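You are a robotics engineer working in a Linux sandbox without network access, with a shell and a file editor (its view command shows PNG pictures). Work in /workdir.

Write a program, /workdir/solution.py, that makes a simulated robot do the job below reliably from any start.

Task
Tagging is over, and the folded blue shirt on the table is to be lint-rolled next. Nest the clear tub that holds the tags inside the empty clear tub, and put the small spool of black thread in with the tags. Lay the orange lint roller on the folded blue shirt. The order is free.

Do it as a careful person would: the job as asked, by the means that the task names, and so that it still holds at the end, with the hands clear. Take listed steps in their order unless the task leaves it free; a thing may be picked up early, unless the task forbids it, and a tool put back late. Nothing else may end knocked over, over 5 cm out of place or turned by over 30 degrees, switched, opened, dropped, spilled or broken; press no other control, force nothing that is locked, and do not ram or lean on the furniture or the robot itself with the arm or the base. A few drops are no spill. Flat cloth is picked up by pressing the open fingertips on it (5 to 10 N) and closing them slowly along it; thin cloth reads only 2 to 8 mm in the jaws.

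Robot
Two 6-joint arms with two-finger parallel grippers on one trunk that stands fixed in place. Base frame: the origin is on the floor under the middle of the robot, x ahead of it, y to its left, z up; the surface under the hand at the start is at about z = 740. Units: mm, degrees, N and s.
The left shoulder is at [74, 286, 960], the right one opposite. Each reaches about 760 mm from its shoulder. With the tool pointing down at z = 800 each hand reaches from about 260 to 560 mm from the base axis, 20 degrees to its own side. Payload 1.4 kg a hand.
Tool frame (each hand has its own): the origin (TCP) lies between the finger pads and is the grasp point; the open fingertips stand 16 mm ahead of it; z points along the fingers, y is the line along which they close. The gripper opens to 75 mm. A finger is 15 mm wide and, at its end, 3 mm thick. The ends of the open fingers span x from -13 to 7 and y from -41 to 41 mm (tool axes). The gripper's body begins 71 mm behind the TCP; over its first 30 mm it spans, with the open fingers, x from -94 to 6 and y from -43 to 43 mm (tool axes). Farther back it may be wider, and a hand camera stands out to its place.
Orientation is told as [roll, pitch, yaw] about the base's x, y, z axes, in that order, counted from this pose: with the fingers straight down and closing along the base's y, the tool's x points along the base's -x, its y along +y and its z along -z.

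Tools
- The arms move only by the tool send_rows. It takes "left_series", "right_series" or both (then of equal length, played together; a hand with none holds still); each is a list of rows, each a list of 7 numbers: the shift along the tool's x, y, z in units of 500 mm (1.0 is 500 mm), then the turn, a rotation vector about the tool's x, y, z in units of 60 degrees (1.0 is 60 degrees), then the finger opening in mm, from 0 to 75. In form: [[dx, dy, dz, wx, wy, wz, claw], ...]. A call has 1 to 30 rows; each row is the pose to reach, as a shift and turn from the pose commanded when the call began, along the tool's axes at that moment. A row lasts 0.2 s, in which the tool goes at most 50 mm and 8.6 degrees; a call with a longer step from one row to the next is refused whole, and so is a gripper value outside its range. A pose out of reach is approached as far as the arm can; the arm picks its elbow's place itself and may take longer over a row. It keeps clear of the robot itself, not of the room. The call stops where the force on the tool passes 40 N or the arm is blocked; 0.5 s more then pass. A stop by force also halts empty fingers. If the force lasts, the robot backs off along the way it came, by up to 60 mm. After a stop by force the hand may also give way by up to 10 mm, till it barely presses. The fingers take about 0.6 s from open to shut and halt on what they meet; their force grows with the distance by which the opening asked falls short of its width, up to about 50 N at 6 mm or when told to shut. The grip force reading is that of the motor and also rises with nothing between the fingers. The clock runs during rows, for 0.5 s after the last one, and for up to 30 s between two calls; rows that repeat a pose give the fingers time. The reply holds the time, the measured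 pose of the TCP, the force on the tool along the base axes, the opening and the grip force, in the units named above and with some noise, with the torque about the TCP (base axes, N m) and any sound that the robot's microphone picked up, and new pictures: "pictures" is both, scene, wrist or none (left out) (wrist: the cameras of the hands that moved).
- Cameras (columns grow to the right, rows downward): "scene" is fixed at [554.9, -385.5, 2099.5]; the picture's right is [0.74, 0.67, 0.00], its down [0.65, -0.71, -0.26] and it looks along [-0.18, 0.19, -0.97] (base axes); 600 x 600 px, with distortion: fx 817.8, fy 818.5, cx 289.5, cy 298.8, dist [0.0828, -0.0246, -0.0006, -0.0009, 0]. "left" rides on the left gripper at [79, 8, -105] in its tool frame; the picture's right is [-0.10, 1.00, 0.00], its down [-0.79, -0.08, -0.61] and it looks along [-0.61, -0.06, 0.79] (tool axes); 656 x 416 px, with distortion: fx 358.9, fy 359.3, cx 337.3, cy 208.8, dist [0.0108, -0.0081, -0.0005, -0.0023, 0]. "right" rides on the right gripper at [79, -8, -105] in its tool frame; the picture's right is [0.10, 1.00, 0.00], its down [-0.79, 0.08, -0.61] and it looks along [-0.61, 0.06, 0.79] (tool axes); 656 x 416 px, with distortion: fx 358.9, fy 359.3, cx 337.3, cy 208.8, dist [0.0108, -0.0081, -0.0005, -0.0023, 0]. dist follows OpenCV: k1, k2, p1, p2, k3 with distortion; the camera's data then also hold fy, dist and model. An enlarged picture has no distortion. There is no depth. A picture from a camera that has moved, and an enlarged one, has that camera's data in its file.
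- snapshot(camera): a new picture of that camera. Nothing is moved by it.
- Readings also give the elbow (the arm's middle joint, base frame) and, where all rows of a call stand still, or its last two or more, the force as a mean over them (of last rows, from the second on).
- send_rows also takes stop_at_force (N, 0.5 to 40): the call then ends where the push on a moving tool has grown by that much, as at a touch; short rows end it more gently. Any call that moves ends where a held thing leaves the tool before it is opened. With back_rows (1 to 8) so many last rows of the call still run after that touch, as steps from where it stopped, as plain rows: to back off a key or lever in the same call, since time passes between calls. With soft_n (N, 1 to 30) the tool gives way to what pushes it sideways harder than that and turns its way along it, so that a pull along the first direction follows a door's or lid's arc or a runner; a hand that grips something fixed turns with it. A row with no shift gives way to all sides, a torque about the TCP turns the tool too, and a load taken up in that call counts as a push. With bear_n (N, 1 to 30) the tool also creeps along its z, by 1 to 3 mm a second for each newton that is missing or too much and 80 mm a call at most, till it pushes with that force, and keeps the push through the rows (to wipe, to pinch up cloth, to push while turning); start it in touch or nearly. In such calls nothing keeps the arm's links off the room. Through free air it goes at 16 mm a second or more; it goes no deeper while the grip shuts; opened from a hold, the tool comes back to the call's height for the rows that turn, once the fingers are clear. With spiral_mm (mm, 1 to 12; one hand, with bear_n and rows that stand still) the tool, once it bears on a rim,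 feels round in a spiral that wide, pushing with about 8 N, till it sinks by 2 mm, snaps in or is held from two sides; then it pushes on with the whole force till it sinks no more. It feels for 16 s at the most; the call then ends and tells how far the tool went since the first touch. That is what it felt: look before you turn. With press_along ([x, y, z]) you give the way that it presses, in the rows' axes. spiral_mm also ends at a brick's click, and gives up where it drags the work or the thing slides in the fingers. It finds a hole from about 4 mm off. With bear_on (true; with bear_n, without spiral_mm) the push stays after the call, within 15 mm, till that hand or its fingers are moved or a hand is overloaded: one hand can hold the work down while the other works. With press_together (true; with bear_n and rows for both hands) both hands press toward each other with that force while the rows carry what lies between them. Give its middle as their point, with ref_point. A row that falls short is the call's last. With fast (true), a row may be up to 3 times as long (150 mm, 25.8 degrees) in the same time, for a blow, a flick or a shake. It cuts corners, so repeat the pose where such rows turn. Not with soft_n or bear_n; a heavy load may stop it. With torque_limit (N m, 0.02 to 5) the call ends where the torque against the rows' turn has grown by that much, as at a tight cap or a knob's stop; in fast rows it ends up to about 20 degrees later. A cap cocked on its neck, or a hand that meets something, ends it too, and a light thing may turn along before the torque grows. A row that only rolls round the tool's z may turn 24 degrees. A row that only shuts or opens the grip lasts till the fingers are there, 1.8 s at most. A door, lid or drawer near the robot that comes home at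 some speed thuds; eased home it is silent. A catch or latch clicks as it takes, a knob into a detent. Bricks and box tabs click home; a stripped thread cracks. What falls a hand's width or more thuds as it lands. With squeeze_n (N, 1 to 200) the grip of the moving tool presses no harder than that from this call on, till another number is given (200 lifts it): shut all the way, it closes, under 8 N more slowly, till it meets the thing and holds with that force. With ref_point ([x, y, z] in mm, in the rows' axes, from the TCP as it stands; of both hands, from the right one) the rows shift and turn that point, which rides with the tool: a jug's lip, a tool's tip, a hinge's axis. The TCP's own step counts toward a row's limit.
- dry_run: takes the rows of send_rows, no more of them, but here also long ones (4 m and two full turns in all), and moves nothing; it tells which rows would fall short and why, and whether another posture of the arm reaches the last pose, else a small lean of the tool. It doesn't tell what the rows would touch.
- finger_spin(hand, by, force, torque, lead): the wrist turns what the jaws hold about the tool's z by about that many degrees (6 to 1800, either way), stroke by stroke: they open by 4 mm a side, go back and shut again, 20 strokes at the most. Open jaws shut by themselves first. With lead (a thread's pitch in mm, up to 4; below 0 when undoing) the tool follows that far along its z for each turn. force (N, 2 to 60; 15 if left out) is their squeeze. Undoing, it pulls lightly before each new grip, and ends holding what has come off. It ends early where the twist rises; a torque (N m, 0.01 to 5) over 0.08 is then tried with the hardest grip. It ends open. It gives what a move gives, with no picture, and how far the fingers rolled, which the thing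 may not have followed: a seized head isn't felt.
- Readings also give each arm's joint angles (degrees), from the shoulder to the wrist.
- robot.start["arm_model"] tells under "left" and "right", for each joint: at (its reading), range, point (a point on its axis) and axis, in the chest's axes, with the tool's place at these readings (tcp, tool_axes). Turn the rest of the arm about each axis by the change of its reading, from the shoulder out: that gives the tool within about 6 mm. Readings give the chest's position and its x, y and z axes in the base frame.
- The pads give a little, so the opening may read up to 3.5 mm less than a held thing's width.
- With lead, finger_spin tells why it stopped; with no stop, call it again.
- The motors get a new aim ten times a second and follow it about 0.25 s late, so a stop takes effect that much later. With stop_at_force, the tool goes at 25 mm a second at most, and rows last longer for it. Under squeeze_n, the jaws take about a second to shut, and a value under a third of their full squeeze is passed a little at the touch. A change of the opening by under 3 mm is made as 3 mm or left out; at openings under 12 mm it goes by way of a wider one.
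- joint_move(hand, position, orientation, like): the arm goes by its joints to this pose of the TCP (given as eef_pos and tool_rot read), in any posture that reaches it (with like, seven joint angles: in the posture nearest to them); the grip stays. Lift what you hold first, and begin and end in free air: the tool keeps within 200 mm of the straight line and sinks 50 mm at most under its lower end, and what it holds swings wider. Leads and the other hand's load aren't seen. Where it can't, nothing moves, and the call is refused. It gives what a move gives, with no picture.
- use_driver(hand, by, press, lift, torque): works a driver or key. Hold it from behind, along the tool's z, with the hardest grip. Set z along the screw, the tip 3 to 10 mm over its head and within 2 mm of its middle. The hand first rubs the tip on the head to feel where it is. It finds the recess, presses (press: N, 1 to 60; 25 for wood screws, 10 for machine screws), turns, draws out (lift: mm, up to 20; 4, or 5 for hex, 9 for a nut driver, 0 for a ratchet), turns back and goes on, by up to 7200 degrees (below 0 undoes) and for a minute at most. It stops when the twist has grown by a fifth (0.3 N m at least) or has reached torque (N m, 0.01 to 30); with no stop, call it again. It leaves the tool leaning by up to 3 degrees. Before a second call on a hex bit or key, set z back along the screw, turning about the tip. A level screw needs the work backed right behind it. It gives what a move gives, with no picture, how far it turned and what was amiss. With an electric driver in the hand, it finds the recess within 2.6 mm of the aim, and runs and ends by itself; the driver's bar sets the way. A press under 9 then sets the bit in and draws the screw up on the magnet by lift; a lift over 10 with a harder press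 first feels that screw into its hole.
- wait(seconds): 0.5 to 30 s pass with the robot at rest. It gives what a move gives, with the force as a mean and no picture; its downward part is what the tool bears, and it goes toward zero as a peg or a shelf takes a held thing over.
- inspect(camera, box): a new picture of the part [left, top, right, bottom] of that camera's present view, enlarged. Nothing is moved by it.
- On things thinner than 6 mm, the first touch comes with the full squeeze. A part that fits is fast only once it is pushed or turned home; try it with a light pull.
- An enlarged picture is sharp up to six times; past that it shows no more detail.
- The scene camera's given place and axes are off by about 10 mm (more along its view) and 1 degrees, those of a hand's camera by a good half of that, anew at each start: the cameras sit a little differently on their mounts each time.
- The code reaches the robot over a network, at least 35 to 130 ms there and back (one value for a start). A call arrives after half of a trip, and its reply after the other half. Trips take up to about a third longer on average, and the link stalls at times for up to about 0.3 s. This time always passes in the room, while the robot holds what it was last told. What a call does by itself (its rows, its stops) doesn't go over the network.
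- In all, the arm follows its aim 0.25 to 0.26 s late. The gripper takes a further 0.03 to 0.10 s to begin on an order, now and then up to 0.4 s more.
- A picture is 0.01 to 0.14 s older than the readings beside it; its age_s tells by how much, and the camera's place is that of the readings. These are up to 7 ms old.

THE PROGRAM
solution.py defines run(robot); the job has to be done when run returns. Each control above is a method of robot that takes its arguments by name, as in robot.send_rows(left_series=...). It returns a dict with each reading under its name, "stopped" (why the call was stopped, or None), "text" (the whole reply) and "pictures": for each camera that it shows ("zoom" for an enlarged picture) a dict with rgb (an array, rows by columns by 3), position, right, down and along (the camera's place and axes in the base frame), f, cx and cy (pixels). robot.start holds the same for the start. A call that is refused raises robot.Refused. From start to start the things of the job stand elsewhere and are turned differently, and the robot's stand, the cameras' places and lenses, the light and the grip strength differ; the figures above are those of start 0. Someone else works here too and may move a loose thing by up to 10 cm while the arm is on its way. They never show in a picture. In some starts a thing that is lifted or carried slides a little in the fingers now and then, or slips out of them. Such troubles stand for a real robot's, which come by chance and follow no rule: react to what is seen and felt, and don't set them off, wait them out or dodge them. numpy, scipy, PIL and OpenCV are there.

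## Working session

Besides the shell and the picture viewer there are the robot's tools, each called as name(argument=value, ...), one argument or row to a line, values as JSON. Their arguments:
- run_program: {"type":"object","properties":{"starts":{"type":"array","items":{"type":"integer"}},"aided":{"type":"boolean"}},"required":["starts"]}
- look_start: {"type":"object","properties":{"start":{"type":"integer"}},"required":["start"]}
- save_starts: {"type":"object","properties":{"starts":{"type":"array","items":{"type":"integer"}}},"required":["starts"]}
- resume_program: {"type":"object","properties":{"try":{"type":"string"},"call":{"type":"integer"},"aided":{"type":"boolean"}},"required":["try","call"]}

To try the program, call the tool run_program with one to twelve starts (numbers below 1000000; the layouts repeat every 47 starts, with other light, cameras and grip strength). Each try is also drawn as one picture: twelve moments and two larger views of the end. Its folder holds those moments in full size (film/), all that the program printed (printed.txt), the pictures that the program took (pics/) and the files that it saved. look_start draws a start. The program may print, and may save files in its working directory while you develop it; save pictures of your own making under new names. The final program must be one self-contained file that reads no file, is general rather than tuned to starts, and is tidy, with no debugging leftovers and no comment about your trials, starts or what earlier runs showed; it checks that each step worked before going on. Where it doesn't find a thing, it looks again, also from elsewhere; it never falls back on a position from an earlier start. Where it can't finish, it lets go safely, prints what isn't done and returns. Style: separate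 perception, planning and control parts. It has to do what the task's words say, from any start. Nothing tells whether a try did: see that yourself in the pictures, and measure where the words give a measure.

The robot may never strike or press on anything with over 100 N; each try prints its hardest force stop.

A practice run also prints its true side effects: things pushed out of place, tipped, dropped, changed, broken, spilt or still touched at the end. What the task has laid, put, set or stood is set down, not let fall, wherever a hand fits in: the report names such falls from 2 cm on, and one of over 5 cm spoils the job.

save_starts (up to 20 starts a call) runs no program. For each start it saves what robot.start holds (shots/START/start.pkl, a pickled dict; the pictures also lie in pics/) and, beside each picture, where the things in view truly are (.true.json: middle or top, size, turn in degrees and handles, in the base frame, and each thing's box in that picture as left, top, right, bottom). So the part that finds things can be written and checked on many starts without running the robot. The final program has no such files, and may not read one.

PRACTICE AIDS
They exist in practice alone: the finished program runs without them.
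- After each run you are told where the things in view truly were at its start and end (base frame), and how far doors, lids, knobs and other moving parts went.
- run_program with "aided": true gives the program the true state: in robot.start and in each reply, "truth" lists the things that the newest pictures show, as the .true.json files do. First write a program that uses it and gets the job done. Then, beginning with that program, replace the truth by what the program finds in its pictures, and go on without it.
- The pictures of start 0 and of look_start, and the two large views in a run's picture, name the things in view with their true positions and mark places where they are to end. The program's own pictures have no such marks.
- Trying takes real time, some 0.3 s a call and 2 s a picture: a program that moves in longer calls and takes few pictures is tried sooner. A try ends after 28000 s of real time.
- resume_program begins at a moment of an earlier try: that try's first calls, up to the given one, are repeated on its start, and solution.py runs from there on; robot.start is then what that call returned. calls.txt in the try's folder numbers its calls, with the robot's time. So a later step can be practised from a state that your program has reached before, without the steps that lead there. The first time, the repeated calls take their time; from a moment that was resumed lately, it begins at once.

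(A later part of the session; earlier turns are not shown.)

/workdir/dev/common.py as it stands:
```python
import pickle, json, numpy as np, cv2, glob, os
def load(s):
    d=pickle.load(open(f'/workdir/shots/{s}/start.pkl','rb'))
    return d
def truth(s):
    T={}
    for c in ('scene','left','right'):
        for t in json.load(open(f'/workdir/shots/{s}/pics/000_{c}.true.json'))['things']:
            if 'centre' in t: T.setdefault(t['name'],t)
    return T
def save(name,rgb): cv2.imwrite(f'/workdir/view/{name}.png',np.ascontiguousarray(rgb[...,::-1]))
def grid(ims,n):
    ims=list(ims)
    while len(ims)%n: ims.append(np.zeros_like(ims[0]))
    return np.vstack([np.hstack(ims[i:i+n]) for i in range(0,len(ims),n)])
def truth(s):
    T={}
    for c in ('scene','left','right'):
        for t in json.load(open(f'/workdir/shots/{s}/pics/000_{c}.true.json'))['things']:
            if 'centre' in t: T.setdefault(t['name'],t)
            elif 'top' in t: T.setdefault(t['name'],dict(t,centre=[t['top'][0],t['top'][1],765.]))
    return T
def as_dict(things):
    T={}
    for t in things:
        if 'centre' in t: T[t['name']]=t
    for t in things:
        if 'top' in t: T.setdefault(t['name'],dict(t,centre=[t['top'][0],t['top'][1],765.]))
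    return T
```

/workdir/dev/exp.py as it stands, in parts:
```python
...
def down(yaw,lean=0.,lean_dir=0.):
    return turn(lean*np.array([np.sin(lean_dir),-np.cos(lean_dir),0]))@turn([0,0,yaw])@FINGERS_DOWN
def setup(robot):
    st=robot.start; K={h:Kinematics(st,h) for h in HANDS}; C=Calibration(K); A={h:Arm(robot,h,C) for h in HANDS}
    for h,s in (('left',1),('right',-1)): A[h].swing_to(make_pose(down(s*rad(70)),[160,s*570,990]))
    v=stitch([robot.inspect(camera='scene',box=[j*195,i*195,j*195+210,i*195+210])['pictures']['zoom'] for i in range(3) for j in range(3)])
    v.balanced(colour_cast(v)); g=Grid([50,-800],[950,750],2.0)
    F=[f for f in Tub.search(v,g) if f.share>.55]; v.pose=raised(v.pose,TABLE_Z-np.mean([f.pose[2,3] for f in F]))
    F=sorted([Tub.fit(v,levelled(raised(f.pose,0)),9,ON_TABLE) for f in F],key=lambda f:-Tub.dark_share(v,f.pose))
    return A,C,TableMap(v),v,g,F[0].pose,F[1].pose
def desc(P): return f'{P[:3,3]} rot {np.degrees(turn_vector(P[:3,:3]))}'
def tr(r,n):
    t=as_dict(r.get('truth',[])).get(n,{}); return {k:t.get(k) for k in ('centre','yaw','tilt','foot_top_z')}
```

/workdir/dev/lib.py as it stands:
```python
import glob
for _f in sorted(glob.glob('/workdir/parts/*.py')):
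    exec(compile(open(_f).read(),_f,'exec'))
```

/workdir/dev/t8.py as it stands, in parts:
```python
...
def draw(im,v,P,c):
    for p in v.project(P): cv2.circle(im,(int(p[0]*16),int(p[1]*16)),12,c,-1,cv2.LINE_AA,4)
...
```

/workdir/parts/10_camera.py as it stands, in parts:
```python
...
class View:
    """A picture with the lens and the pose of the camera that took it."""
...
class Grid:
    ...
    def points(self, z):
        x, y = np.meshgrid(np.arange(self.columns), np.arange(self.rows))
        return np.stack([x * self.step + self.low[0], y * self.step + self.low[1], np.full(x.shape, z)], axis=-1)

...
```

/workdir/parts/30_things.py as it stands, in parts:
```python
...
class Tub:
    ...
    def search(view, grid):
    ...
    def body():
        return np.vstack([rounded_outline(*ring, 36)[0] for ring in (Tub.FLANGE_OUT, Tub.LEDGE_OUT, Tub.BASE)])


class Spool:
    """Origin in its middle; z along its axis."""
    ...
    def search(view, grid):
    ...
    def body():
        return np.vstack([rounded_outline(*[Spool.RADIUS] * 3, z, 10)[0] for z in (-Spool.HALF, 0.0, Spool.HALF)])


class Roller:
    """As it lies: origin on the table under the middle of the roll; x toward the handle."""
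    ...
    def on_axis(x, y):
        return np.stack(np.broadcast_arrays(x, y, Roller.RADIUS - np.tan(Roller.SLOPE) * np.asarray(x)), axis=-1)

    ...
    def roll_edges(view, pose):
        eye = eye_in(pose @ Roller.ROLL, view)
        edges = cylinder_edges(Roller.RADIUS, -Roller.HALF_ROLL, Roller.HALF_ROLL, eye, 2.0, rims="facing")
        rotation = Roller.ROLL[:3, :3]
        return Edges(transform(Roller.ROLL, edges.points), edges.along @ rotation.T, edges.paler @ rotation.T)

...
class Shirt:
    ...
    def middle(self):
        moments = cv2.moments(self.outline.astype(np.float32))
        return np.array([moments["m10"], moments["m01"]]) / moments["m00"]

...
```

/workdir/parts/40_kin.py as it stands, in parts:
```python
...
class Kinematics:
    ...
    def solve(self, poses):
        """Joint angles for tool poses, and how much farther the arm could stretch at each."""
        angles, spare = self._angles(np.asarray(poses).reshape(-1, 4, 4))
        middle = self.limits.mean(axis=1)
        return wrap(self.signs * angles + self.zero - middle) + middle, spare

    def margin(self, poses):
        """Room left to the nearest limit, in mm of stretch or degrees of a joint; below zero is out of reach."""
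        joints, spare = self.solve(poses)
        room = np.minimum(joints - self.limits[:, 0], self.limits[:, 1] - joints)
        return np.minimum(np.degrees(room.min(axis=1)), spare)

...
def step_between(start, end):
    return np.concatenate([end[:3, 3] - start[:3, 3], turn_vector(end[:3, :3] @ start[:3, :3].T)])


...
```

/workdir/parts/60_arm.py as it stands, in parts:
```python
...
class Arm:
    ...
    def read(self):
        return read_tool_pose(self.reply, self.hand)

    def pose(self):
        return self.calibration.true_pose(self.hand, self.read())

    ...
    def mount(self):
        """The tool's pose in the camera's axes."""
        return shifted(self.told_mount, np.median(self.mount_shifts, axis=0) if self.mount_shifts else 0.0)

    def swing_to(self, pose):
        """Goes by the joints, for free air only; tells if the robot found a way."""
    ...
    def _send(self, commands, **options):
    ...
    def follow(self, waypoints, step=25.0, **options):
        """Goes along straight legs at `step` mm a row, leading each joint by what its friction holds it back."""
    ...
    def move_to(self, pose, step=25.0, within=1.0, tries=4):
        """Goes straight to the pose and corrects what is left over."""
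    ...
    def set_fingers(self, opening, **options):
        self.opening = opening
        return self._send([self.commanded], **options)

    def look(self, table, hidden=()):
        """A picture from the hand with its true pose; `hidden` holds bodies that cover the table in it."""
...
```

View /workdir/view/a.png

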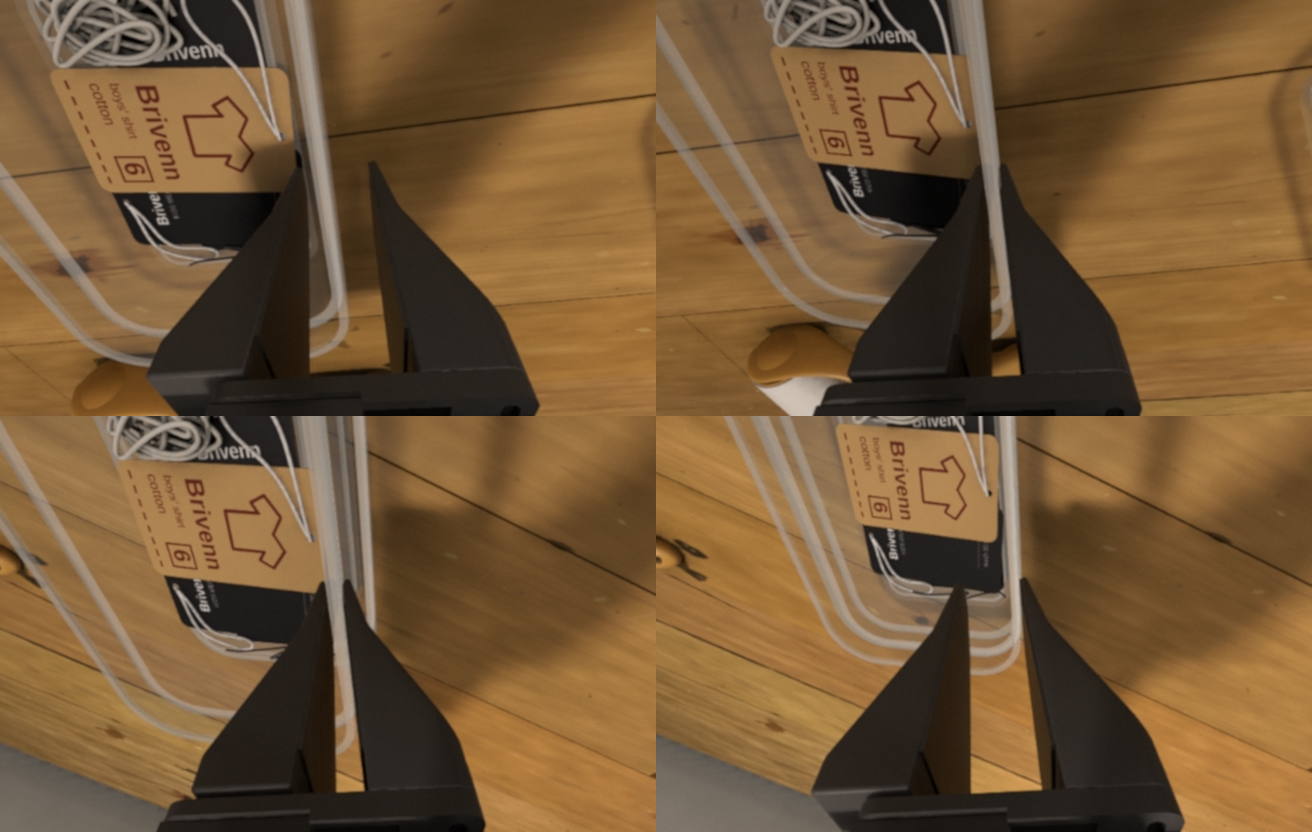

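```bash
cd /workdir; cat >> dev/exp.py <<'E'
class Rec:
    """logs all calls and replies"""
    def __init__(s,r): s.r=r; s.start=r.start; s.Refused=r.Refused; s.calls=[]
    def __getattr__(s,n):
        def f(**k):
            try: out=getattr(s.r,n)(**k)
            except s.Refused as e:
                s.calls.append((n,k,'refused:'+str(e))); raise
            s.calls.append((n,k,out)); return out
        return f
    def dump(s): pickle.dump((s.start,s.calls),open('rec.pkl','wb'))
E
cat > solution.py <<'E'
import sys; sys.path.insert(0,'/workdir/dev')
from exp import *
import time
def run(robot):
    robot=Rec(robot)
    try: go(robot)
    finally: robot.dump()
def go(robot):
    t0=time.time(); A,C,M,v,g,tag,low=setup(robot)
    a=A['right']; log=[]; K=a.kinematics
    sp=max(Spool.search(v,g),key=lambda f:f.share).pose; ro=max(Roller.search(v,g),key=lambda f:f.share).pose; sh=Shirt.search(v,g)
    # side view of the roller
    a.swing_to(make_pose(down(0.3),[430,-200,930])); w=a.look(M); print(w.agreement,a.mount_shifts)
    P=make_pose(down(rad(10),rad(30),rad(10)),transform(ro,[110,85,70])); a.move_to(P); w=a.look(M,[transform(ro,Roller.body()),transform(tag,Tub.body())]); print(w.agreement); log.append((w.rgb,w.pose,ro))
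    a.move_to(raised(P,70),within=5)
    # joint behaviour
    P=make_pose(down(0.2),[420,-250,840]); a.move_to(P,within=5); base=a.commanded.copy(); t1=time.time()
    for d,n in (((0,0,-20),2),((0,0,-22),1),((0,0,-24),1),((0,0,-26),1),((0,0,-28),1),((0,0,-26),1),((0,0,-24),1),((0,0,-22),1),((0,0,-20),1),((0,0,-18),1),((0,0,-16),1),((0,0,-14),1),((0,0,20),2),((0,0,-20),10),((0,0,20),10),((20,20,20),2),((-20,-20,20),2),((-20,-20,20),6)):
        T=shifted(base,d); a._send([blend(a.commanded,T,(k+1)/n) for k in range(n)])
        print(d,n,step_between(T,a.read())[:3],np.degrees(K.solve(T)[0]-K.solve(a.read())[0])[0].round(2).tolist(),a.reply['right_ft_force'])
    print('real',time.time()-t1)
    # roller
    best=None
    for flip in (1,-1):
        for tilt in (0,10,20):
          for sg in (1,-1):
            G=make_pose(turn([sg*rad(tilt),0,0]),Roller.on_axis(104.,0.))@make_pose(np.diag([flip,-flip,-1.]),[0,0,3])
            m=min(K.margin(ro@G)[0],K.margin(raised(ro@G,40))[0],12)-tilt*.1
            if best is None or m>best[0]: best=(m,G,flip,tilt*sg)
    G=best[1]; print(best[0],best[2:])
    back=make_pose(np.eye(3),[0,0,-55])
    a.move_to(ro@G@back,within=3); w=a.look(M,[transform(ro,Roller.body())]); f=Roller.fit(w,ro,freedom=ON_TABLE); print(w.agreement,desc(inverse(ro)@f.pose),f.share,f.in_view); log.append((w.rgb,w.pose,ro))
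    a.set_fingers(50.); a.move_to(ro@G,14,within=3); print('err',step_between(a.pose(),ro@G)[:3])
    a.set_fingers(0.,squeeze_n=200); print('gap',a.gap(),a.reply['right_grip_force']); w=a.look(M); log.append((w.rgb,w.pose,ro))
    a.follow([raised(ro@G,40)],14); r=robot.snapshot(camera='scene'); print(a.gap(),tr(r,'lint roller'),a.reply['right_ft_force'])
    a.reply=robot.wait(seconds=4); r=robot.snapshot(camera='scene'); print(a.gap(),tr(r,'lint roller'))
    c=sh.middle(); cands=[flat_pose(c[0],c[1],y,Shirt.TOP)@flat_pose(-85,0,0,0) for y in rad(np.arange(0,360,15))]
    to=max(cands,key=lambda p:min(K.margin(p@G)[0],15)-np.degrees(gap_between(p,ro)[1])*.05)
    a.move_to(raised(to@G,40),within=3); w=a.look(M); log.append((w.rgb,w.pose,to)); r=robot.snapshot(camera='scene'); print(w.agreement,a.gap(),tr(r,'lint roller'))
    a.move_to(to@G,14,within=3); r=robot.snapshot(camera='scene'); print(a.gap(),tr(r,'lint roller'),a.reply['right_ft_force'])
    a.set_fingers(50.); a.follow([to@G@back],14); a.set_fingers(75.); r=robot.snapshot(camera='scene'); print(a.gap(),tr(r,'lint roller'))
    # spool: take it, lay it on its side elsewhere
    S=make_pose(down(0),sp[:3,3]+[-4,0,6]); a.follow([raised(a.pose(),40),raised(S,60)]); w=a.look(M); f=Spool.fit(w,sp); print(w.agreement,desc(inverse(sp)@f.pose),f.share,f.in_view); log.append((w.rgb,w.pose,sp))
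    sp=f.pose; S=make_pose(down(0,rad(25),0),sp[:3,3]+[-2,0,4]); a.move_to(S@back,within=3); a.move_to(S,14,within=3); a.set_fingers(0.,squeeze_n=20); print('gap',a.gap(),a.reply['right_grip_force'])
    H=inverse(sp)@S; a.follow([raised(S,40)],14); w=a.look(M); log.append((w.rgb,w.pose,w.pose@a.mount()@inverse(H))); f=Spool.fit(w,log[-1][2],3,FREE); print(desc(inverse(log[-1][2])@f.pose),f.share,f.in_view)
    S2=make_pose(down(0,rad(-25),0),[430,-250,S[2,3]]); a.move_to(raised(S2,40),within=3); a.move_to(S2,14,within=3); a.set_fingers(75.); a.follow([raised(S2,50),make_pose(down(.5),[430,-250,860])]); w=a.look(M); log.append((w.rgb,w.pose,sp))
    a.swing_to(make_pose(down(-rad(70)),[160,-570,990]))
    for i in range(3):
        for j in range(3): robot.inspect(camera='scene',box=[j*195,i*195,j*195+210,i*195+210])
    pickle.dump(log,open('log.pkl','wb'))
    print('total',time.time()-t0)
E
```

```text
(no output)
```

run_program(
  starts=[0],
  aided=true,
)

```text
start 0: the program ran to its end; ended at 110 s after 93 calls; force stops 0; side effects: none; picture: runs/006_start0/film.png
truly, at the start (base frame, mm): tag tub middle [369.0, -82.0, 765.0], turned 87.0 degrees; lower plastic tub top [417.0, 193.0, 742.0], turned 118.0 degrees; thread spool middle [317.0, -341.0, 761.0], turned -66.0 degrees; tag tub top [369.0, -82.0, 742.0], turned 87.0 degrees; lint roller middle [576.0, -113.0, 763.0], turned -179.0 degrees; folded blue shirt middle [403.0, -481.0, 742.0], its own corners [[510.0, -437.0, 741.0], [518.0, -489.0, 741.0], [484.0, -393.0, 742.0], [508.0, -538.0, 743.0]], 30% lying open; tag string middle [333.0, -49.0, 748.0]; hank of tag string middle [314.0, -88.0, 753.0]; bare black tag card middle [353.0, -70.0, 746.0], turned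 86.0 degrees; bare black tag card middle [351.0, -70.0, 745.0], turned 90.0 degrees; strung brown hang tag middle [358.0, -82.0, 747.0], turned -8.0 degrees; bare black tag card middle [381.0, -71.0, 743.0], turned 88.0 degrees; strung black hang tag middle [392.0, -83.0, 747.0], turned 173.0 degrees; tag string middle [412.0, -113.0, 746.0]; lower plastic tub middle [417.0, 193.0, 765.0], turned 118.0 degrees; length of tag string middle [430.0, -79.0, 744.0]
truly, at the end (base frame, mm): tag tub middle [369.0, -82.0, 765.0], turned 87.0 degrees; lower plastic tub top [417.0, 193.0, 742.0], turned 118.0 degrees; thread spool middle [325.0, -339.0, 761.0], turned -66.0 degrees; tag tub top [369.0, -82.0, 742.0], turned 87.0 degrees; lint roller middle [396.0, -494.0, 766.0], turned 179.0 degrees; folded blue shirt middle [403.0, -481.0, 742.0], its own corners [[510.0, -437.0, 741.0], [519.0, -489.0, 741.0], [485.0, -393.0, 742.0], [508.0, -538.0, 743.0]], 29% lying open; shirt button middle [350.0, -489.0, 744.0], turned -80.0 degrees; sticky roll middle [394.0, -580.0, 767.0], turned to -46.4 degrees (shut 0.0, open 360.0); shirt button middle [444.0, -474.0, 746.0], turned -79.0 degrees
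truly, parts that move: sticky roll turns from 0 (shut) to 360 (open) degrees: -5.9 at the start, -47 to -5.9 on the way, -46.4 at the end
  0.5 5.1] [-0.1, 0.77, 0.15, -0.19, -0.31, -0.37] [-2.4, 0.7, 3.0]
(0, 0, -22) 1 [2.3 0.8 5. ] [-0.13, 0.69, 0.25, -0.22, -0.31, -0.4] [0.0, 0.0, 1.8]
(0, 0, -24) 1 [1.7 0.7 5.2] [-0.14, 0.84, 0.06, -0.17, -0.31, -0.41] [-1.1, 0.1, 2.3]
(0, 0, -26) 1 [2.  0.6 5. ] [-0.12, 0.86, -0.01, -0.02, -0.31, -0.38] [0.0, 1.1, 3.0]
(0, 0, -28) 1 [1.7 0.6 4.9] [-0.12, 0.82, 0.01, -0.1, -0.31, -0.39] [-2.9, -0.4, 1.8]
(0, 0, -26) 1 [1.5 0.5 3. ] [-0.11, 0.57, -0.07, 0.13, -0.3, -0.38] [-0.2, 0.4, 1.0]
(0, 0, -24) 1 [1.1 0.6 1.1] [-0.15, 0.35, -0.21, 0.39, -0.29, -0.32] [-4.0, -1.5, 0.5]
(0, 0, -22) 1 [-0.4 -0.2 -0.4] [-0.11, 0.24, -0.46, 0.44, -0.37, -0.38] [-1.6, -0.5, -1.0]
(0, 0, -20) 1 [-1.2 -0.5 -2. ] [-0.09, 0.06, -0.6, 0.57, -0.35, -0.36] [-1.7, -0.3, -0.8]
(0, 0, -18) 1 [-2.7 -1.  -3.5] [-0.06, -0.14, -0.72, 0.49, -0.32, -0.33] [-1.9, 1.2, -2.1]
(0, 0, -16) 1 [-2.7 -0.7 -4.6] [-0.11, -0.44, -0.53, 0.4, -0.31, -0.28] [-2.6, -0.6, -2.2]
(0, 0, -14) 1 [-2.9 -1.1 -5.2] [-0.04, -0.53, -0.56, 0.41, -0.3, -0.31] [-2.8, -0.5, -2.1]
(0, 0, 20) 2 [-1.5 -0.8 -6.3] [-0.03, -0.88, -0.25, 0.36, -0.3, -0.3] [4.0, 0.7, -2.9]
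(0, 0, -20) 10 [2.6 0.4 5.2] [-0.06, 0.67, 0.34, -0.28, -0.3, -0.33] [1.0, 1.4, 1.6]
(0, 0, 20) 10 [-2.7 -1.5 -7.1] [0.03, -0.77, -0.65, 0.54, -0.29, -0.25] [3.2, 1.4, -1.9]
(20, 20, 20) 2 [-0.4 -3.1  1.6] [0.3, 0.78, -0.84, 0.48, -0.28, 0.13] [-7.4, -2.5, -0.4]
(-20, -20, 20) 2 [ 1.3  0.6 -1.5] [-0.17, -0.74, 0.69, -0.32, -0.34, -0.44] [6.1, 0.9, -0.4]
(-20, -20, 20) 6 [ 1.   0.3 -1.6] [-0.12, -0.76, 0.69, -0.39, -0.34, -0.49] [4.6, 1.0, -0.3]
real 19.904876232147217
11.0 (1, -10)
(0.838253496721136, 0.8163067049811783) [-3.1 -0.1  0. ] rot [0.  0.  2.9] 0.6875 0.5647058823529412
err [-1.6 -2.3 -3.2]
gap 26.2 49.8
26.2 {'centre': [572.0, -134.0, 791.0], 'yaw': -179.0, 'tilt': 2, 'foot_top_z': [763.0, 818.0]} [1.4, 0.5, -3.5]
26.2 {'centre': [572.0, -134.0, 791.0], 'yaw': -179.0, 'tilt': 2, 'foot_top_z': [764.0, 819.0]}
(0.896148152158345, 0.8444956834072578) 26.2 {'centre': [401.0, -497.0, 807.0], 'yaw': 178.0, 'tilt': 0, 'foot_top_z': [783.0, 832.0]}
26.2 {'centre': [397.0, -493.0, 766.0], 'yaw': 178.0, 'tilt': 1, 'foot_top_z': [741.0, 790.0]} [-1.2, -0.5, 4.5]
75.0 {'centre': [396.0, -494.0, 766.0], 'yaw': 179.0, 'tilt': 1, 'foot_top_z': [741.0, 791.0]}
(0.8067001599522022, 0.8047002173345363) [ 1.4 -0.2 -0.9] rot [ 0.   0.  -0.1] 0.8363636363636363 1.0
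gap 0.2 0.1
[ 1.5 -0.9 -5.7] rot [-2.1 -1.9  0. ] 0.32 0.42016806722689076
total 307.49295377731323
```

```bash
cd /workdir
head -4 runs/006_start0/printed.txt | cut -c1-200; cat > dev/t11.py <<'E'
import sys; sys.path.insert(0,'/workdir/dev')
from common import *
from lib import *
from t8 import draw
np.set_printoptions(precision=1,suppress=True,linewidth=200)
st,calls=pickle.load(open('/workdir/runs/006_start0/rec.pkl','rb'))
for i,(n,k,r) in enumerate(calls):
    if n=='send_rows' and i>37: print(i,len(k['right_series']),r['time'],r['right_eef_pos'],r['right_tool_rot'],r['right_finger_gap'],r['stopped'],r['right_ft_force'],[x for x in r if 'short' in x])
L=pickle.load(open('/workdir/runs/006_start0/log.pkl','rb')); ims=[]
for j,(rgb,pose,P) in enumerate(L):
    w=View(dict(st['pictures']['right'],rgb=rgb)); w.pose=pose; im=rgb.copy()
    if j<3:
        draw(im,w,transform(P,Roller.roll_edges(w,P).points[::2]),(255,0,0)); draw(im,w,transform(P,Roller.on_axis(np.arange(70,194,4.),0.)),(0,255,0))
    ims.append(im)
save('a',grid([ims[i] for i in (0,1,2,4,5,6)],2))
E
python3 dev/t11.py
```

```text
(0.7168873598408682, 0.676461663617007) [array([5.3, 1. , 8.3])]
(0.7144250357703603, 0.7062902719927696)
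(0, 0, -20) 2 [2.  0.5 5.1] [-0.1, 0.77, 0.15, -0.19, -0.31, -0.37] [-2.4, 0.7, 3.0]
(0, 0, -22) 1 [2.3 0.8 5. ] [-0.13, 0.69, 0.25, -0.22, -0.31, -0.4] [0.0, 0.0, 1.8]
38 1 46.5 [569.6, -87.7, 816.8] [12.1, 1.0, -89.5] 49.9 None [-6.8, -1.3, -2.1] []
39 6 48.3 [579.9, -87.4, 769.7] [13.7, 1.2, -88.8] 49.9 None [-1.8, 0.5, 4.5] []
40 2 49.2 [579.3, -88.3, 765.1] [13.4, 1.5, -89.1] 49.9 None [4.7, 2.0, 5.4] []
41 2 50.2 [579.0, -88.3, 764.9] [13.3, 1.5, -89.0] 49.9 None [3.1, 1.3, 5.0] []
42 2 51.2 [579.0, -88.5, 764.7] [13.4, 1.4, -89.0] 49.9 None [4.2, 1.7, 5.2] []
43 1 52.1 [577.0, -90.1, 763.4] [12.9, 1.0, -89.0] 26.2 None [-7.0, -2.2, 6.3] []
45 4 53.8 [574.9, -95.4, 792.4] [12.0, -0.7, -89.6] 26.2 None [1.4, 0.5, -3.5] []
49 18 62.7 [396.4, -468.8, 793.0] [10.6, -0.8, -92.0] 26.2 None [-3.5, 2.6, 0.2] []
50 2 63.6 [404.8, -470.8, 809.3] [12.4, -1.6, -91.7] 26.2 None [-0.6, -0.3, -4.4] []
51 2 64.6 [398.3, -469.5, 800.2] [11.3, -1.7, -91.7] 26.2 None [-2.7, 0.9, 1.6] []
52 2 65.5 [403.6, -471.2, 806.1] [11.9, -1.5, -91.7] 26.2 None [-2.8, 1.9, -1.8] []
55 5 67.5 [399.0, -468.4, 763.1] [11.8, -2.6, -91.7] 26.2 None [0.0, -1.0, 3.6] []
56 2 68.5 [399.5, -467.0, 763.1] [11.8, -2.4, -91.6] 26.2 None [-1.2, -0.5, 4.5] []
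58 1 69.9 [402.9, -468.7, 765.6] [12.5, -2.4, -91.8] 50.1 None [0.6, -0.5, 1.3] []
59 5 71.5 [393.2, -466.0, 818.2] [12.8, -2.5, -91.5] 50.1 None [0.8, 1.1, -4.8] []
60 1 72.4 [392.7, -466.1, 818.0] [12.8, -2.6, -91.0] 75.0 None [0.4, -0.1, -2.1] []
62 21 77.3 [316.6, -343.6, 824.0] [-1.0, -2.7, -1.2] 75.0 None [3.4, -1.3, -0.4] []
64 6 79.6 [293.7, -341.9, 816.1] [-0.3, -27.0, -0.5] 75.0 None [4.6, -0.7, -2.1] []
65 6 80.5 [294.5, -341.5, 802.1] [-0.3, -25.8, -0.6] 75.0 None [-0.9, -1.1, 1.5] []
66 5 82.1 [301.2, -339.1, 799.8] [-0.5, -26.9, -0.9] 75.0 None [-2.7, 0.0, 2.2] []
67 4 83.5 [309.5, -343.3, 803.3] [-0.9, -27.8, -0.7] 75.0 None [-2.1, 1.5, 1.6] []
68 4 84.8 [305.2, -340.5, 800.8] [-0.7, -27.6, -0.6] 75.0 None [-0.9, 0.0, 1.9] []
69 1 89.0 [310.2, -341.3, 803.4] [-0.9, -28.3, -0.8] 0.2 None [-3.1, 0.6, 2.6] []
70 2 89.9 [298.2, -342.1, 838.8] [-0.1, -25.1, -0.7] 0.2 None [-0.6, 0.7, -2.3] []
72 11 93.1 [391.2, -202.4, 815.9] [0.0, 22.2, -0.6] 0.2 None [-6.3, -2.9, 1.3] []
73 3 94.2 [394.1, -215.2, 826.4] [-0.5, 23.0, -1.1] 0.2 None [-10.7, -1.3, 0.4] []
74 3 95.4 [393.8, -216.3, 826.6] [-0.3, 23.0, -1.1] 0.2 None [-7.0, 0.0, 1.4] []
75 3 96.5 [394.2, -216.0, 826.6] [-0.1, 23.2, -0.8] 0.2 None [-4.3, -0.9, 0.6] []
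76 7 98.5 [400.5, -214.1, 780.5] [0.2, 21.2, -0.8] 0.2 None [-5.1, -1.5, 1.3] []
77 4 99.9 [393.7, -215.5, 786.6] [-0.2, 22.8, -0.9] 0.2 None [-5.2, -1.3, 2.0] []
78 4 101.2 [389.1, -216.9, 787.6] [-0.5, 24.2, -1.2] 0.2 None [-7.8, -0.7, 0.7] []
79 4 102.6 [389.5, -217.1, 789.0] [-0.4, 24.0, -1.1] 0.2 None [-5.5, -1.0, 1.6] []
80 1 104.6 [389.5, -216.0, 789.0] [-0.4, 24.0, -1.0] 75.0 None [0.1, 0.9, 0.8] []
81 11 107.4 [391.2, -217.5, 893.2] [-0.5, -0.8, 26.9] 75.0 None [8.2, 2.2, 0.8] []
```

View /workdir/view/a.png

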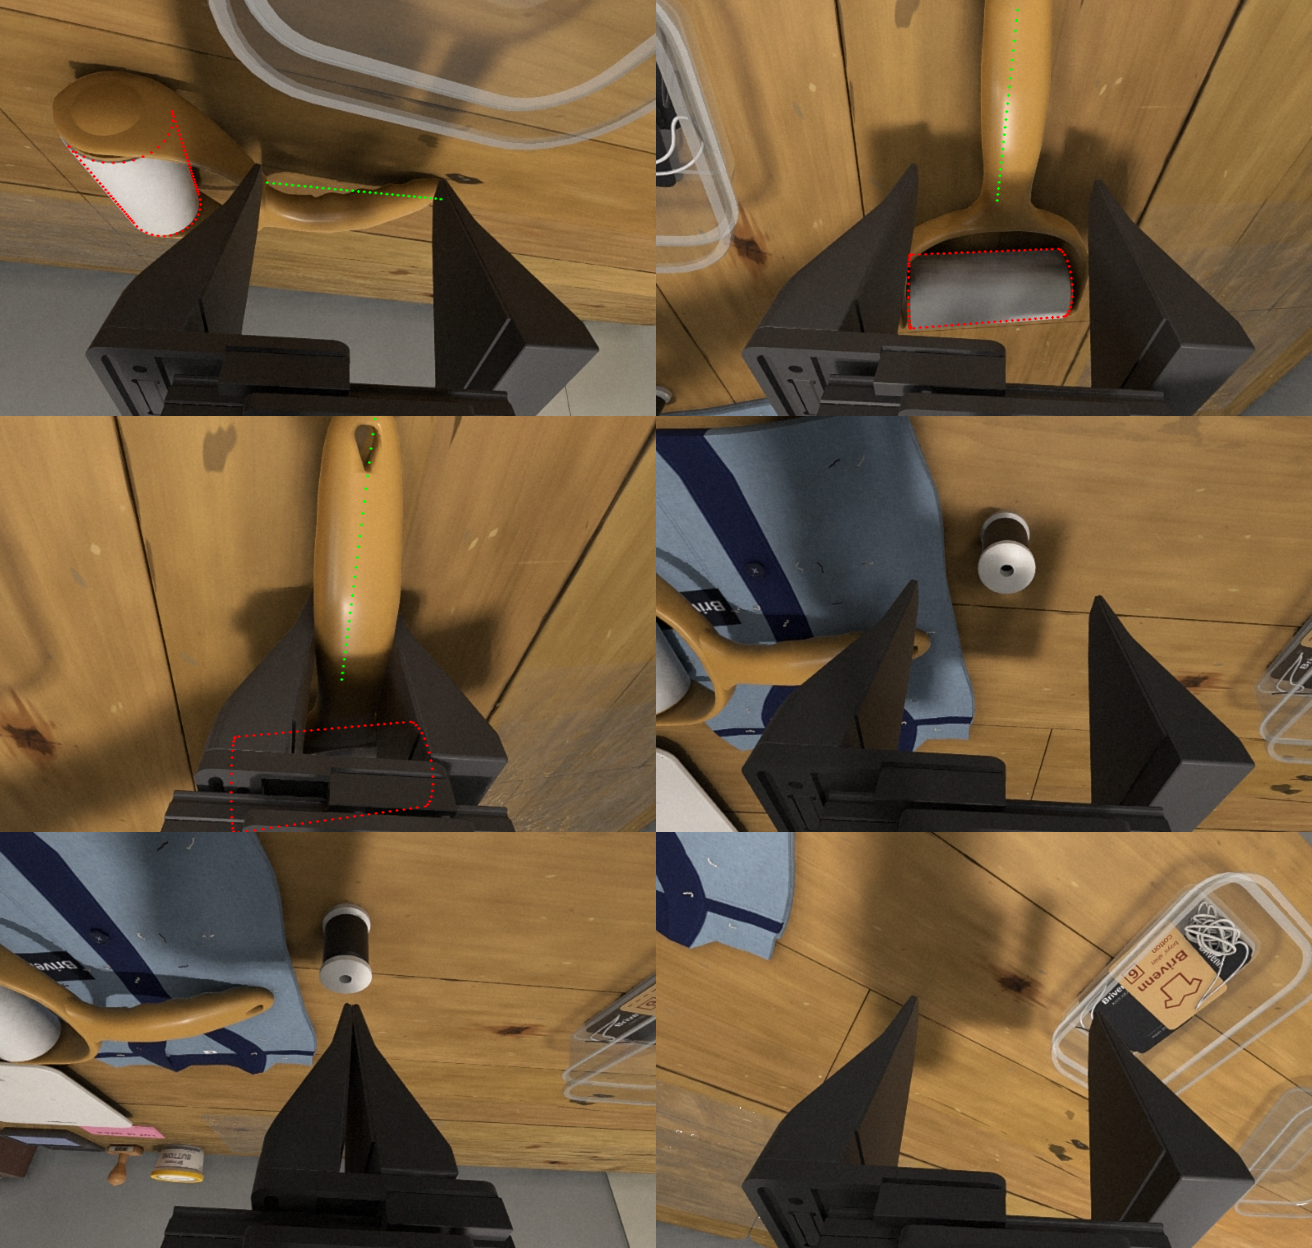

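```bash
cd /workdir && wc -l parts/*.py dev/*.py && cat parts/00_head.py parts/10_camera.py
```

```text
   93 parts/00_head.py
  140 parts/10_camera.py
  179 parts/20_map.py
  136 parts/25_fit.py
   67 parts/28_hand.py
  293 parts/30_things.py
  141 parts/40_kin.py
  115 parts/60_arm.py
   11 dev/cache.py
   29 dev/common.py
   29 dev/exp.py
    3 dev/lib.py
    8 dev/t1.py
   13 dev/t10.py
   15 dev/t11.py
   13 dev/t2.py
   13 dev/t3.py
   46 dev/t4.py
   32 dev/t5.py
   26 dev/t6.py
   17 dev/t7.py
   26 dev/t8.py
   33 dev/t9.py
 1478 total
"""Nest the tag tub in the empty tub, put the spool in with the tags, lay the lint roller on the shirt.

Units are mm, radians and N unless a name says otherwise. Poses are 4 x 4 matrices.
"""
import itertools
from dataclasses import dataclass, field

import cv2
import numpy as np
from scipy.spatial.transform import Rotation

TABLE_Z = 740.0
HANDS = ("left", "right")
UP = np.array([0.0, 0.0, 1.0])
FINGERS_DOWN = np.diag([-1.0, 1.0, -1.0])
rad = np.radians


# ======================================================================================
# Geometry
# ======================================================================================

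def make_pose(rotation=np.eye(3), position=(0.0, 0.0, 0.0)):
    pose = np.eye(4)
    pose[:3, :3] = rotation
    pose[:3, 3] = position
    return pose


def turn(vector):
    return Rotation.from_rotvec(vector).as_matrix()


def turn_vector(rotation):
    return Rotation.from_matrix(rotation).as_rotvec()


def flat_pose(x, y, yaw, z=TABLE_Z):
    return make_pose(turn([0.0, 0.0, yaw]), (x, y, z))


def inverse(pose):
    return make_pose(pose[:3, :3].T, -pose[:3, :3].T @ pose[:3, 3])


def transform(pose, points):
    return np.asarray(points, float) @ pose[:3, :3].T + pose[:3, 3]


def shifted(pose, shift):
    return make_pose(pose[:3, :3], pose[:3, 3] + shift)


def raised(pose, height):
    return shifted(pose, height * UP)


def yaw_of(pose):
    return np.arctan2(pose[1, 0], pose[0, 0])


def tilt_of(pose):
    return np.arccos(np.clip(pose[2, 2], -1.0, 1.0))


def levelled(pose, z=TABLE_Z):
    return flat_pose(pose[0, 3], pose[1, 3], yaw_of(pose), z)


def gap_between(a, b):
    """Distance and angle from one pose to another."""
    return (np.linalg.norm(a[:3, 3] - b[:3, 3]),
            np.linalg.norm(turn_vector(a[:3, :3].T @ b[:3, :3])))


def blend(a, b, share):
    rotation = a[:3, :3] @ turn(share * turn_vector(a[:3, :3].T @ b[:3, :3]))
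    return make_pose(rotation, a[:3, 3] + share * (b[:3, 3] - a[:3, 3]))


def unit(vectors):
    vectors = np.asarray(vectors, float)
    return vectors / np.maximum(np.linalg.norm(vectors, axis=-1, keepdims=True), 1e-9)


def wrap(angle, period=2 * np.pi):
    return (angle + period / 2) % period - period / 2


def read_tool_pose(reply, hand):
    rotation = Rotation.from_euler("xyz", reply[hand + "_tool_rot"], degrees=True).as_matrix()
    return make_pose(rotation @ FINGERS_DOWN, reply[hand + "_eef_pos"])


# ======================================================================================
# Perception: pictures
# ======================================================================================

class View:
    """A picture with the lens and the pose of the camera that took it."""

    def __init__(self, picture):
        self.rgb = np.asarray(picture["rgb"])
        self.height, self.width = self.rgb.shape[:2]
        self.focal = np.array([picture["f"], picture.get("fy", picture["f"])], float)
        self.centre = np.array([picture["cx"], picture["cy"]], float)
        self.dist = np.array(picture.get("dist", np.zeros(5)), float)
        axes = np.array([picture["right"], picture["down"], picture["along"]], float).T
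        self.read_pose = make_pose(Rotation.from_matrix(axes).as_matrix(), picture["position"])
        self.pose = self.read_pose
        self.blocked = np.zeros((self.height, self.width), np.uint8)
        self.log_rgb = np.log(self.rgb.astype(np.float32) + 8.0)

    def pixels(self, local):
        """Pixels of points given in the camera's own axes."""
        depth = np.maximum(local[..., 2], 1e-3)
        x, y = np.clip(local[..., 0] / depth, -1.6, 1.6), np.clip(local[..., 1] / depth, -1.6, 1.6)
        k1, k2, p1, p2, k3 = self.dist
        r2 = np.minimum(x * x + y * y, 1.6)
        gain = 1 + r2 * (k1 + r2 * (k2 + r2 * k3))
        u = x * gain + 2 * p1 * x * y + p2 * (r2 + 2 * x * x)
        v = y * gain + 2 * p2 * x * y + p1 * (r2 + 2 * y * y)
        return np.stack([u, v], axis=-1) * self.focal + self.centre

    def project(self, points, pose=None):
        return self.pixels(transform(inverse(self.pose if pose is None else pose), points))

    def rays(self, pixels):
        """Directions, in the camera's own axes, that these pixels look along."""
        pixels = np.asarray(pixels, float)
        flat = (pixels - self.centre) / self.focal
        for _ in range(6):
            local = np.concatenate([flat, np.ones_like(flat[..., :1])], axis=-1)
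            flat = flat + (pixels - self.pixels(local)) / self.focal
        return np.concatenate([flat, np.ones_like(flat[..., :1])], axis=-1)

    def on_level(self, pixels, z):
        rays = self.rays(pixels) @ self.pose[:3, :3].T
        return self.pose[:3, 3] + rays * ((z - self.pose[2, 3]) / np.minimum(rays[..., 2:], -1e-3))

    def pixels_per_mm(self, points):
        return self.focal[0] / np.maximum(transform(inverse(self.pose), points)[..., 2], 1.0)

    def sees(self, pixels, border=2):
        u, v = pixels[..., 0], pixels[..., 1]
        inside = (u > border) & (v > border) & (u < self.width - 1 - border) & (v < self.height - 1 - border)
        return inside & (sample(self.blocked, pixels) == 0)

    def balanced(self, cast):
        self.log_rgb = self.log_rgb - np.asarray(cast, np.float32)
        return self

    def whiteness(self):
        """Blue over red: high on white and clear plastic, low on wood, and little changed by shade."""
        return self.log_rgb[..., 2] - self.log_rgb[..., 0]

    def lightness(self):
        return self.log_rgb[..., :2].mean(axis=2)

    def paleness(self):
        """The weakest colour channel: high only on white."""
        return self.log_rgb.min(axis=2)

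    def redness(self):
        return np.ascontiguousarray(self.log_rgb[..., 0])


def stitch(pictures):
    """One large view from enlarged parts of the same camera's picture."""
    parts = [View(picture) for picture in pictures]
    focal = np.mean([part.focal[0] for part in parts])
    spans = np.array([part.rays([[0, 0], [part.width - 1, part.height - 1]])[:, :2] * focal for part in parts])
    low, high = np.floor(spans[:, 0].min(axis=0)), np.ceil(spans[:, 1].max(axis=0))
    size = tuple(int(value) for value in high - low + 1)
    total, weights = np.zeros(size[::-1] + (3,), np.float32), np.zeros(size[::-1], np.float32)
    for part in parts:
        scale = focal / part.focal[0]
        warp = np.hstack([scale * np.eye(2), (-scale * part.centre - low)[:, None]])
        inside = np.pad(np.ones((part.height - 4, part.width - 4), np.uint8), 2)
        weight = cv2.warpAffine(cv2.distanceTransform(inside, cv2.DIST_L1, 3), warp, size)
        total += weight[..., None] * cv2.warpAffine(part.rgb.astype(np.float32), warp, size, flags=cv2.INTER_CUBIC)
        weights += weight
    rgb = np.clip(total / np.maximum(weights, 1e-6)[..., None], 0, 255).astype(np.uint8)
    whole = View(dict(pictures[0], rgb=rgb, f=focal, cx=-low[0], cy=-low[1]))
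    whole.blocked[weights < 0.5] = 1
    return whole


def sample(image, pixels):
    shape = pixels.shape[:-1]
    flat = np.asarray(pixels, np.float32).reshape(-1, 2)
    count = len(flat)
    flat = np.concatenate([flat, np.zeros((-count % 512 or 512, 2), np.float32)]).reshape(-1, 512, 2)
    values = cv2.remap(image, flat, None, cv2.INTER_LINEAR, borderMode=cv2.BORDER_REPLICATE)
    return values.reshape((-1,) + image.shape[2:])[:count].reshape(shape + image.shape[2:])


def blur(image, sigma):
    return cv2.GaussianBlur(image, (0, 0), sigma) if sigma > 0.3 else image


def masked_blur(image, mask, sigma):
    weight = mask.astype(np.float32)
    return blur(image * weight, sigma) / np.maximum(blur(weight, sigma), 1e-3)


def disc(radius):
    size = 2 * int(round(radius)) + 1
    return cv2.getStructuringElement(cv2.MORPH_ELLIPSE, (size, size))


class Grid:
    """A level raster over the table: columns run along x, rows along y."""

    def __init__(self, low, high, step):
        self.low, self.step = np.asarray(low, float), step
        self.columns, self.rows = np.ceil((np.asarray(high) - self.low) / step).astype(int)

    def points(self, z):
        x, y = np.meshgrid(np.arange(self.columns), np.arange(self.rows))
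        return np.stack([x * self.step + self.low[0], y * self.step + self.low[1], np.full(x.shape, z)], axis=-1)

    def cells(self, points):
        return (np.asarray(points)[..., :2] - self.low) / self.step

    def place(self, cells):
        return np.asarray(cells) * self.step + self.low

    def render(self, view, image, z):
        """The image as seen from straight above on the level z, and where the view shows that level."""
        pixels = view.project(self.points(z))
        return sample(image, pixels), view.sees(pixels)
```

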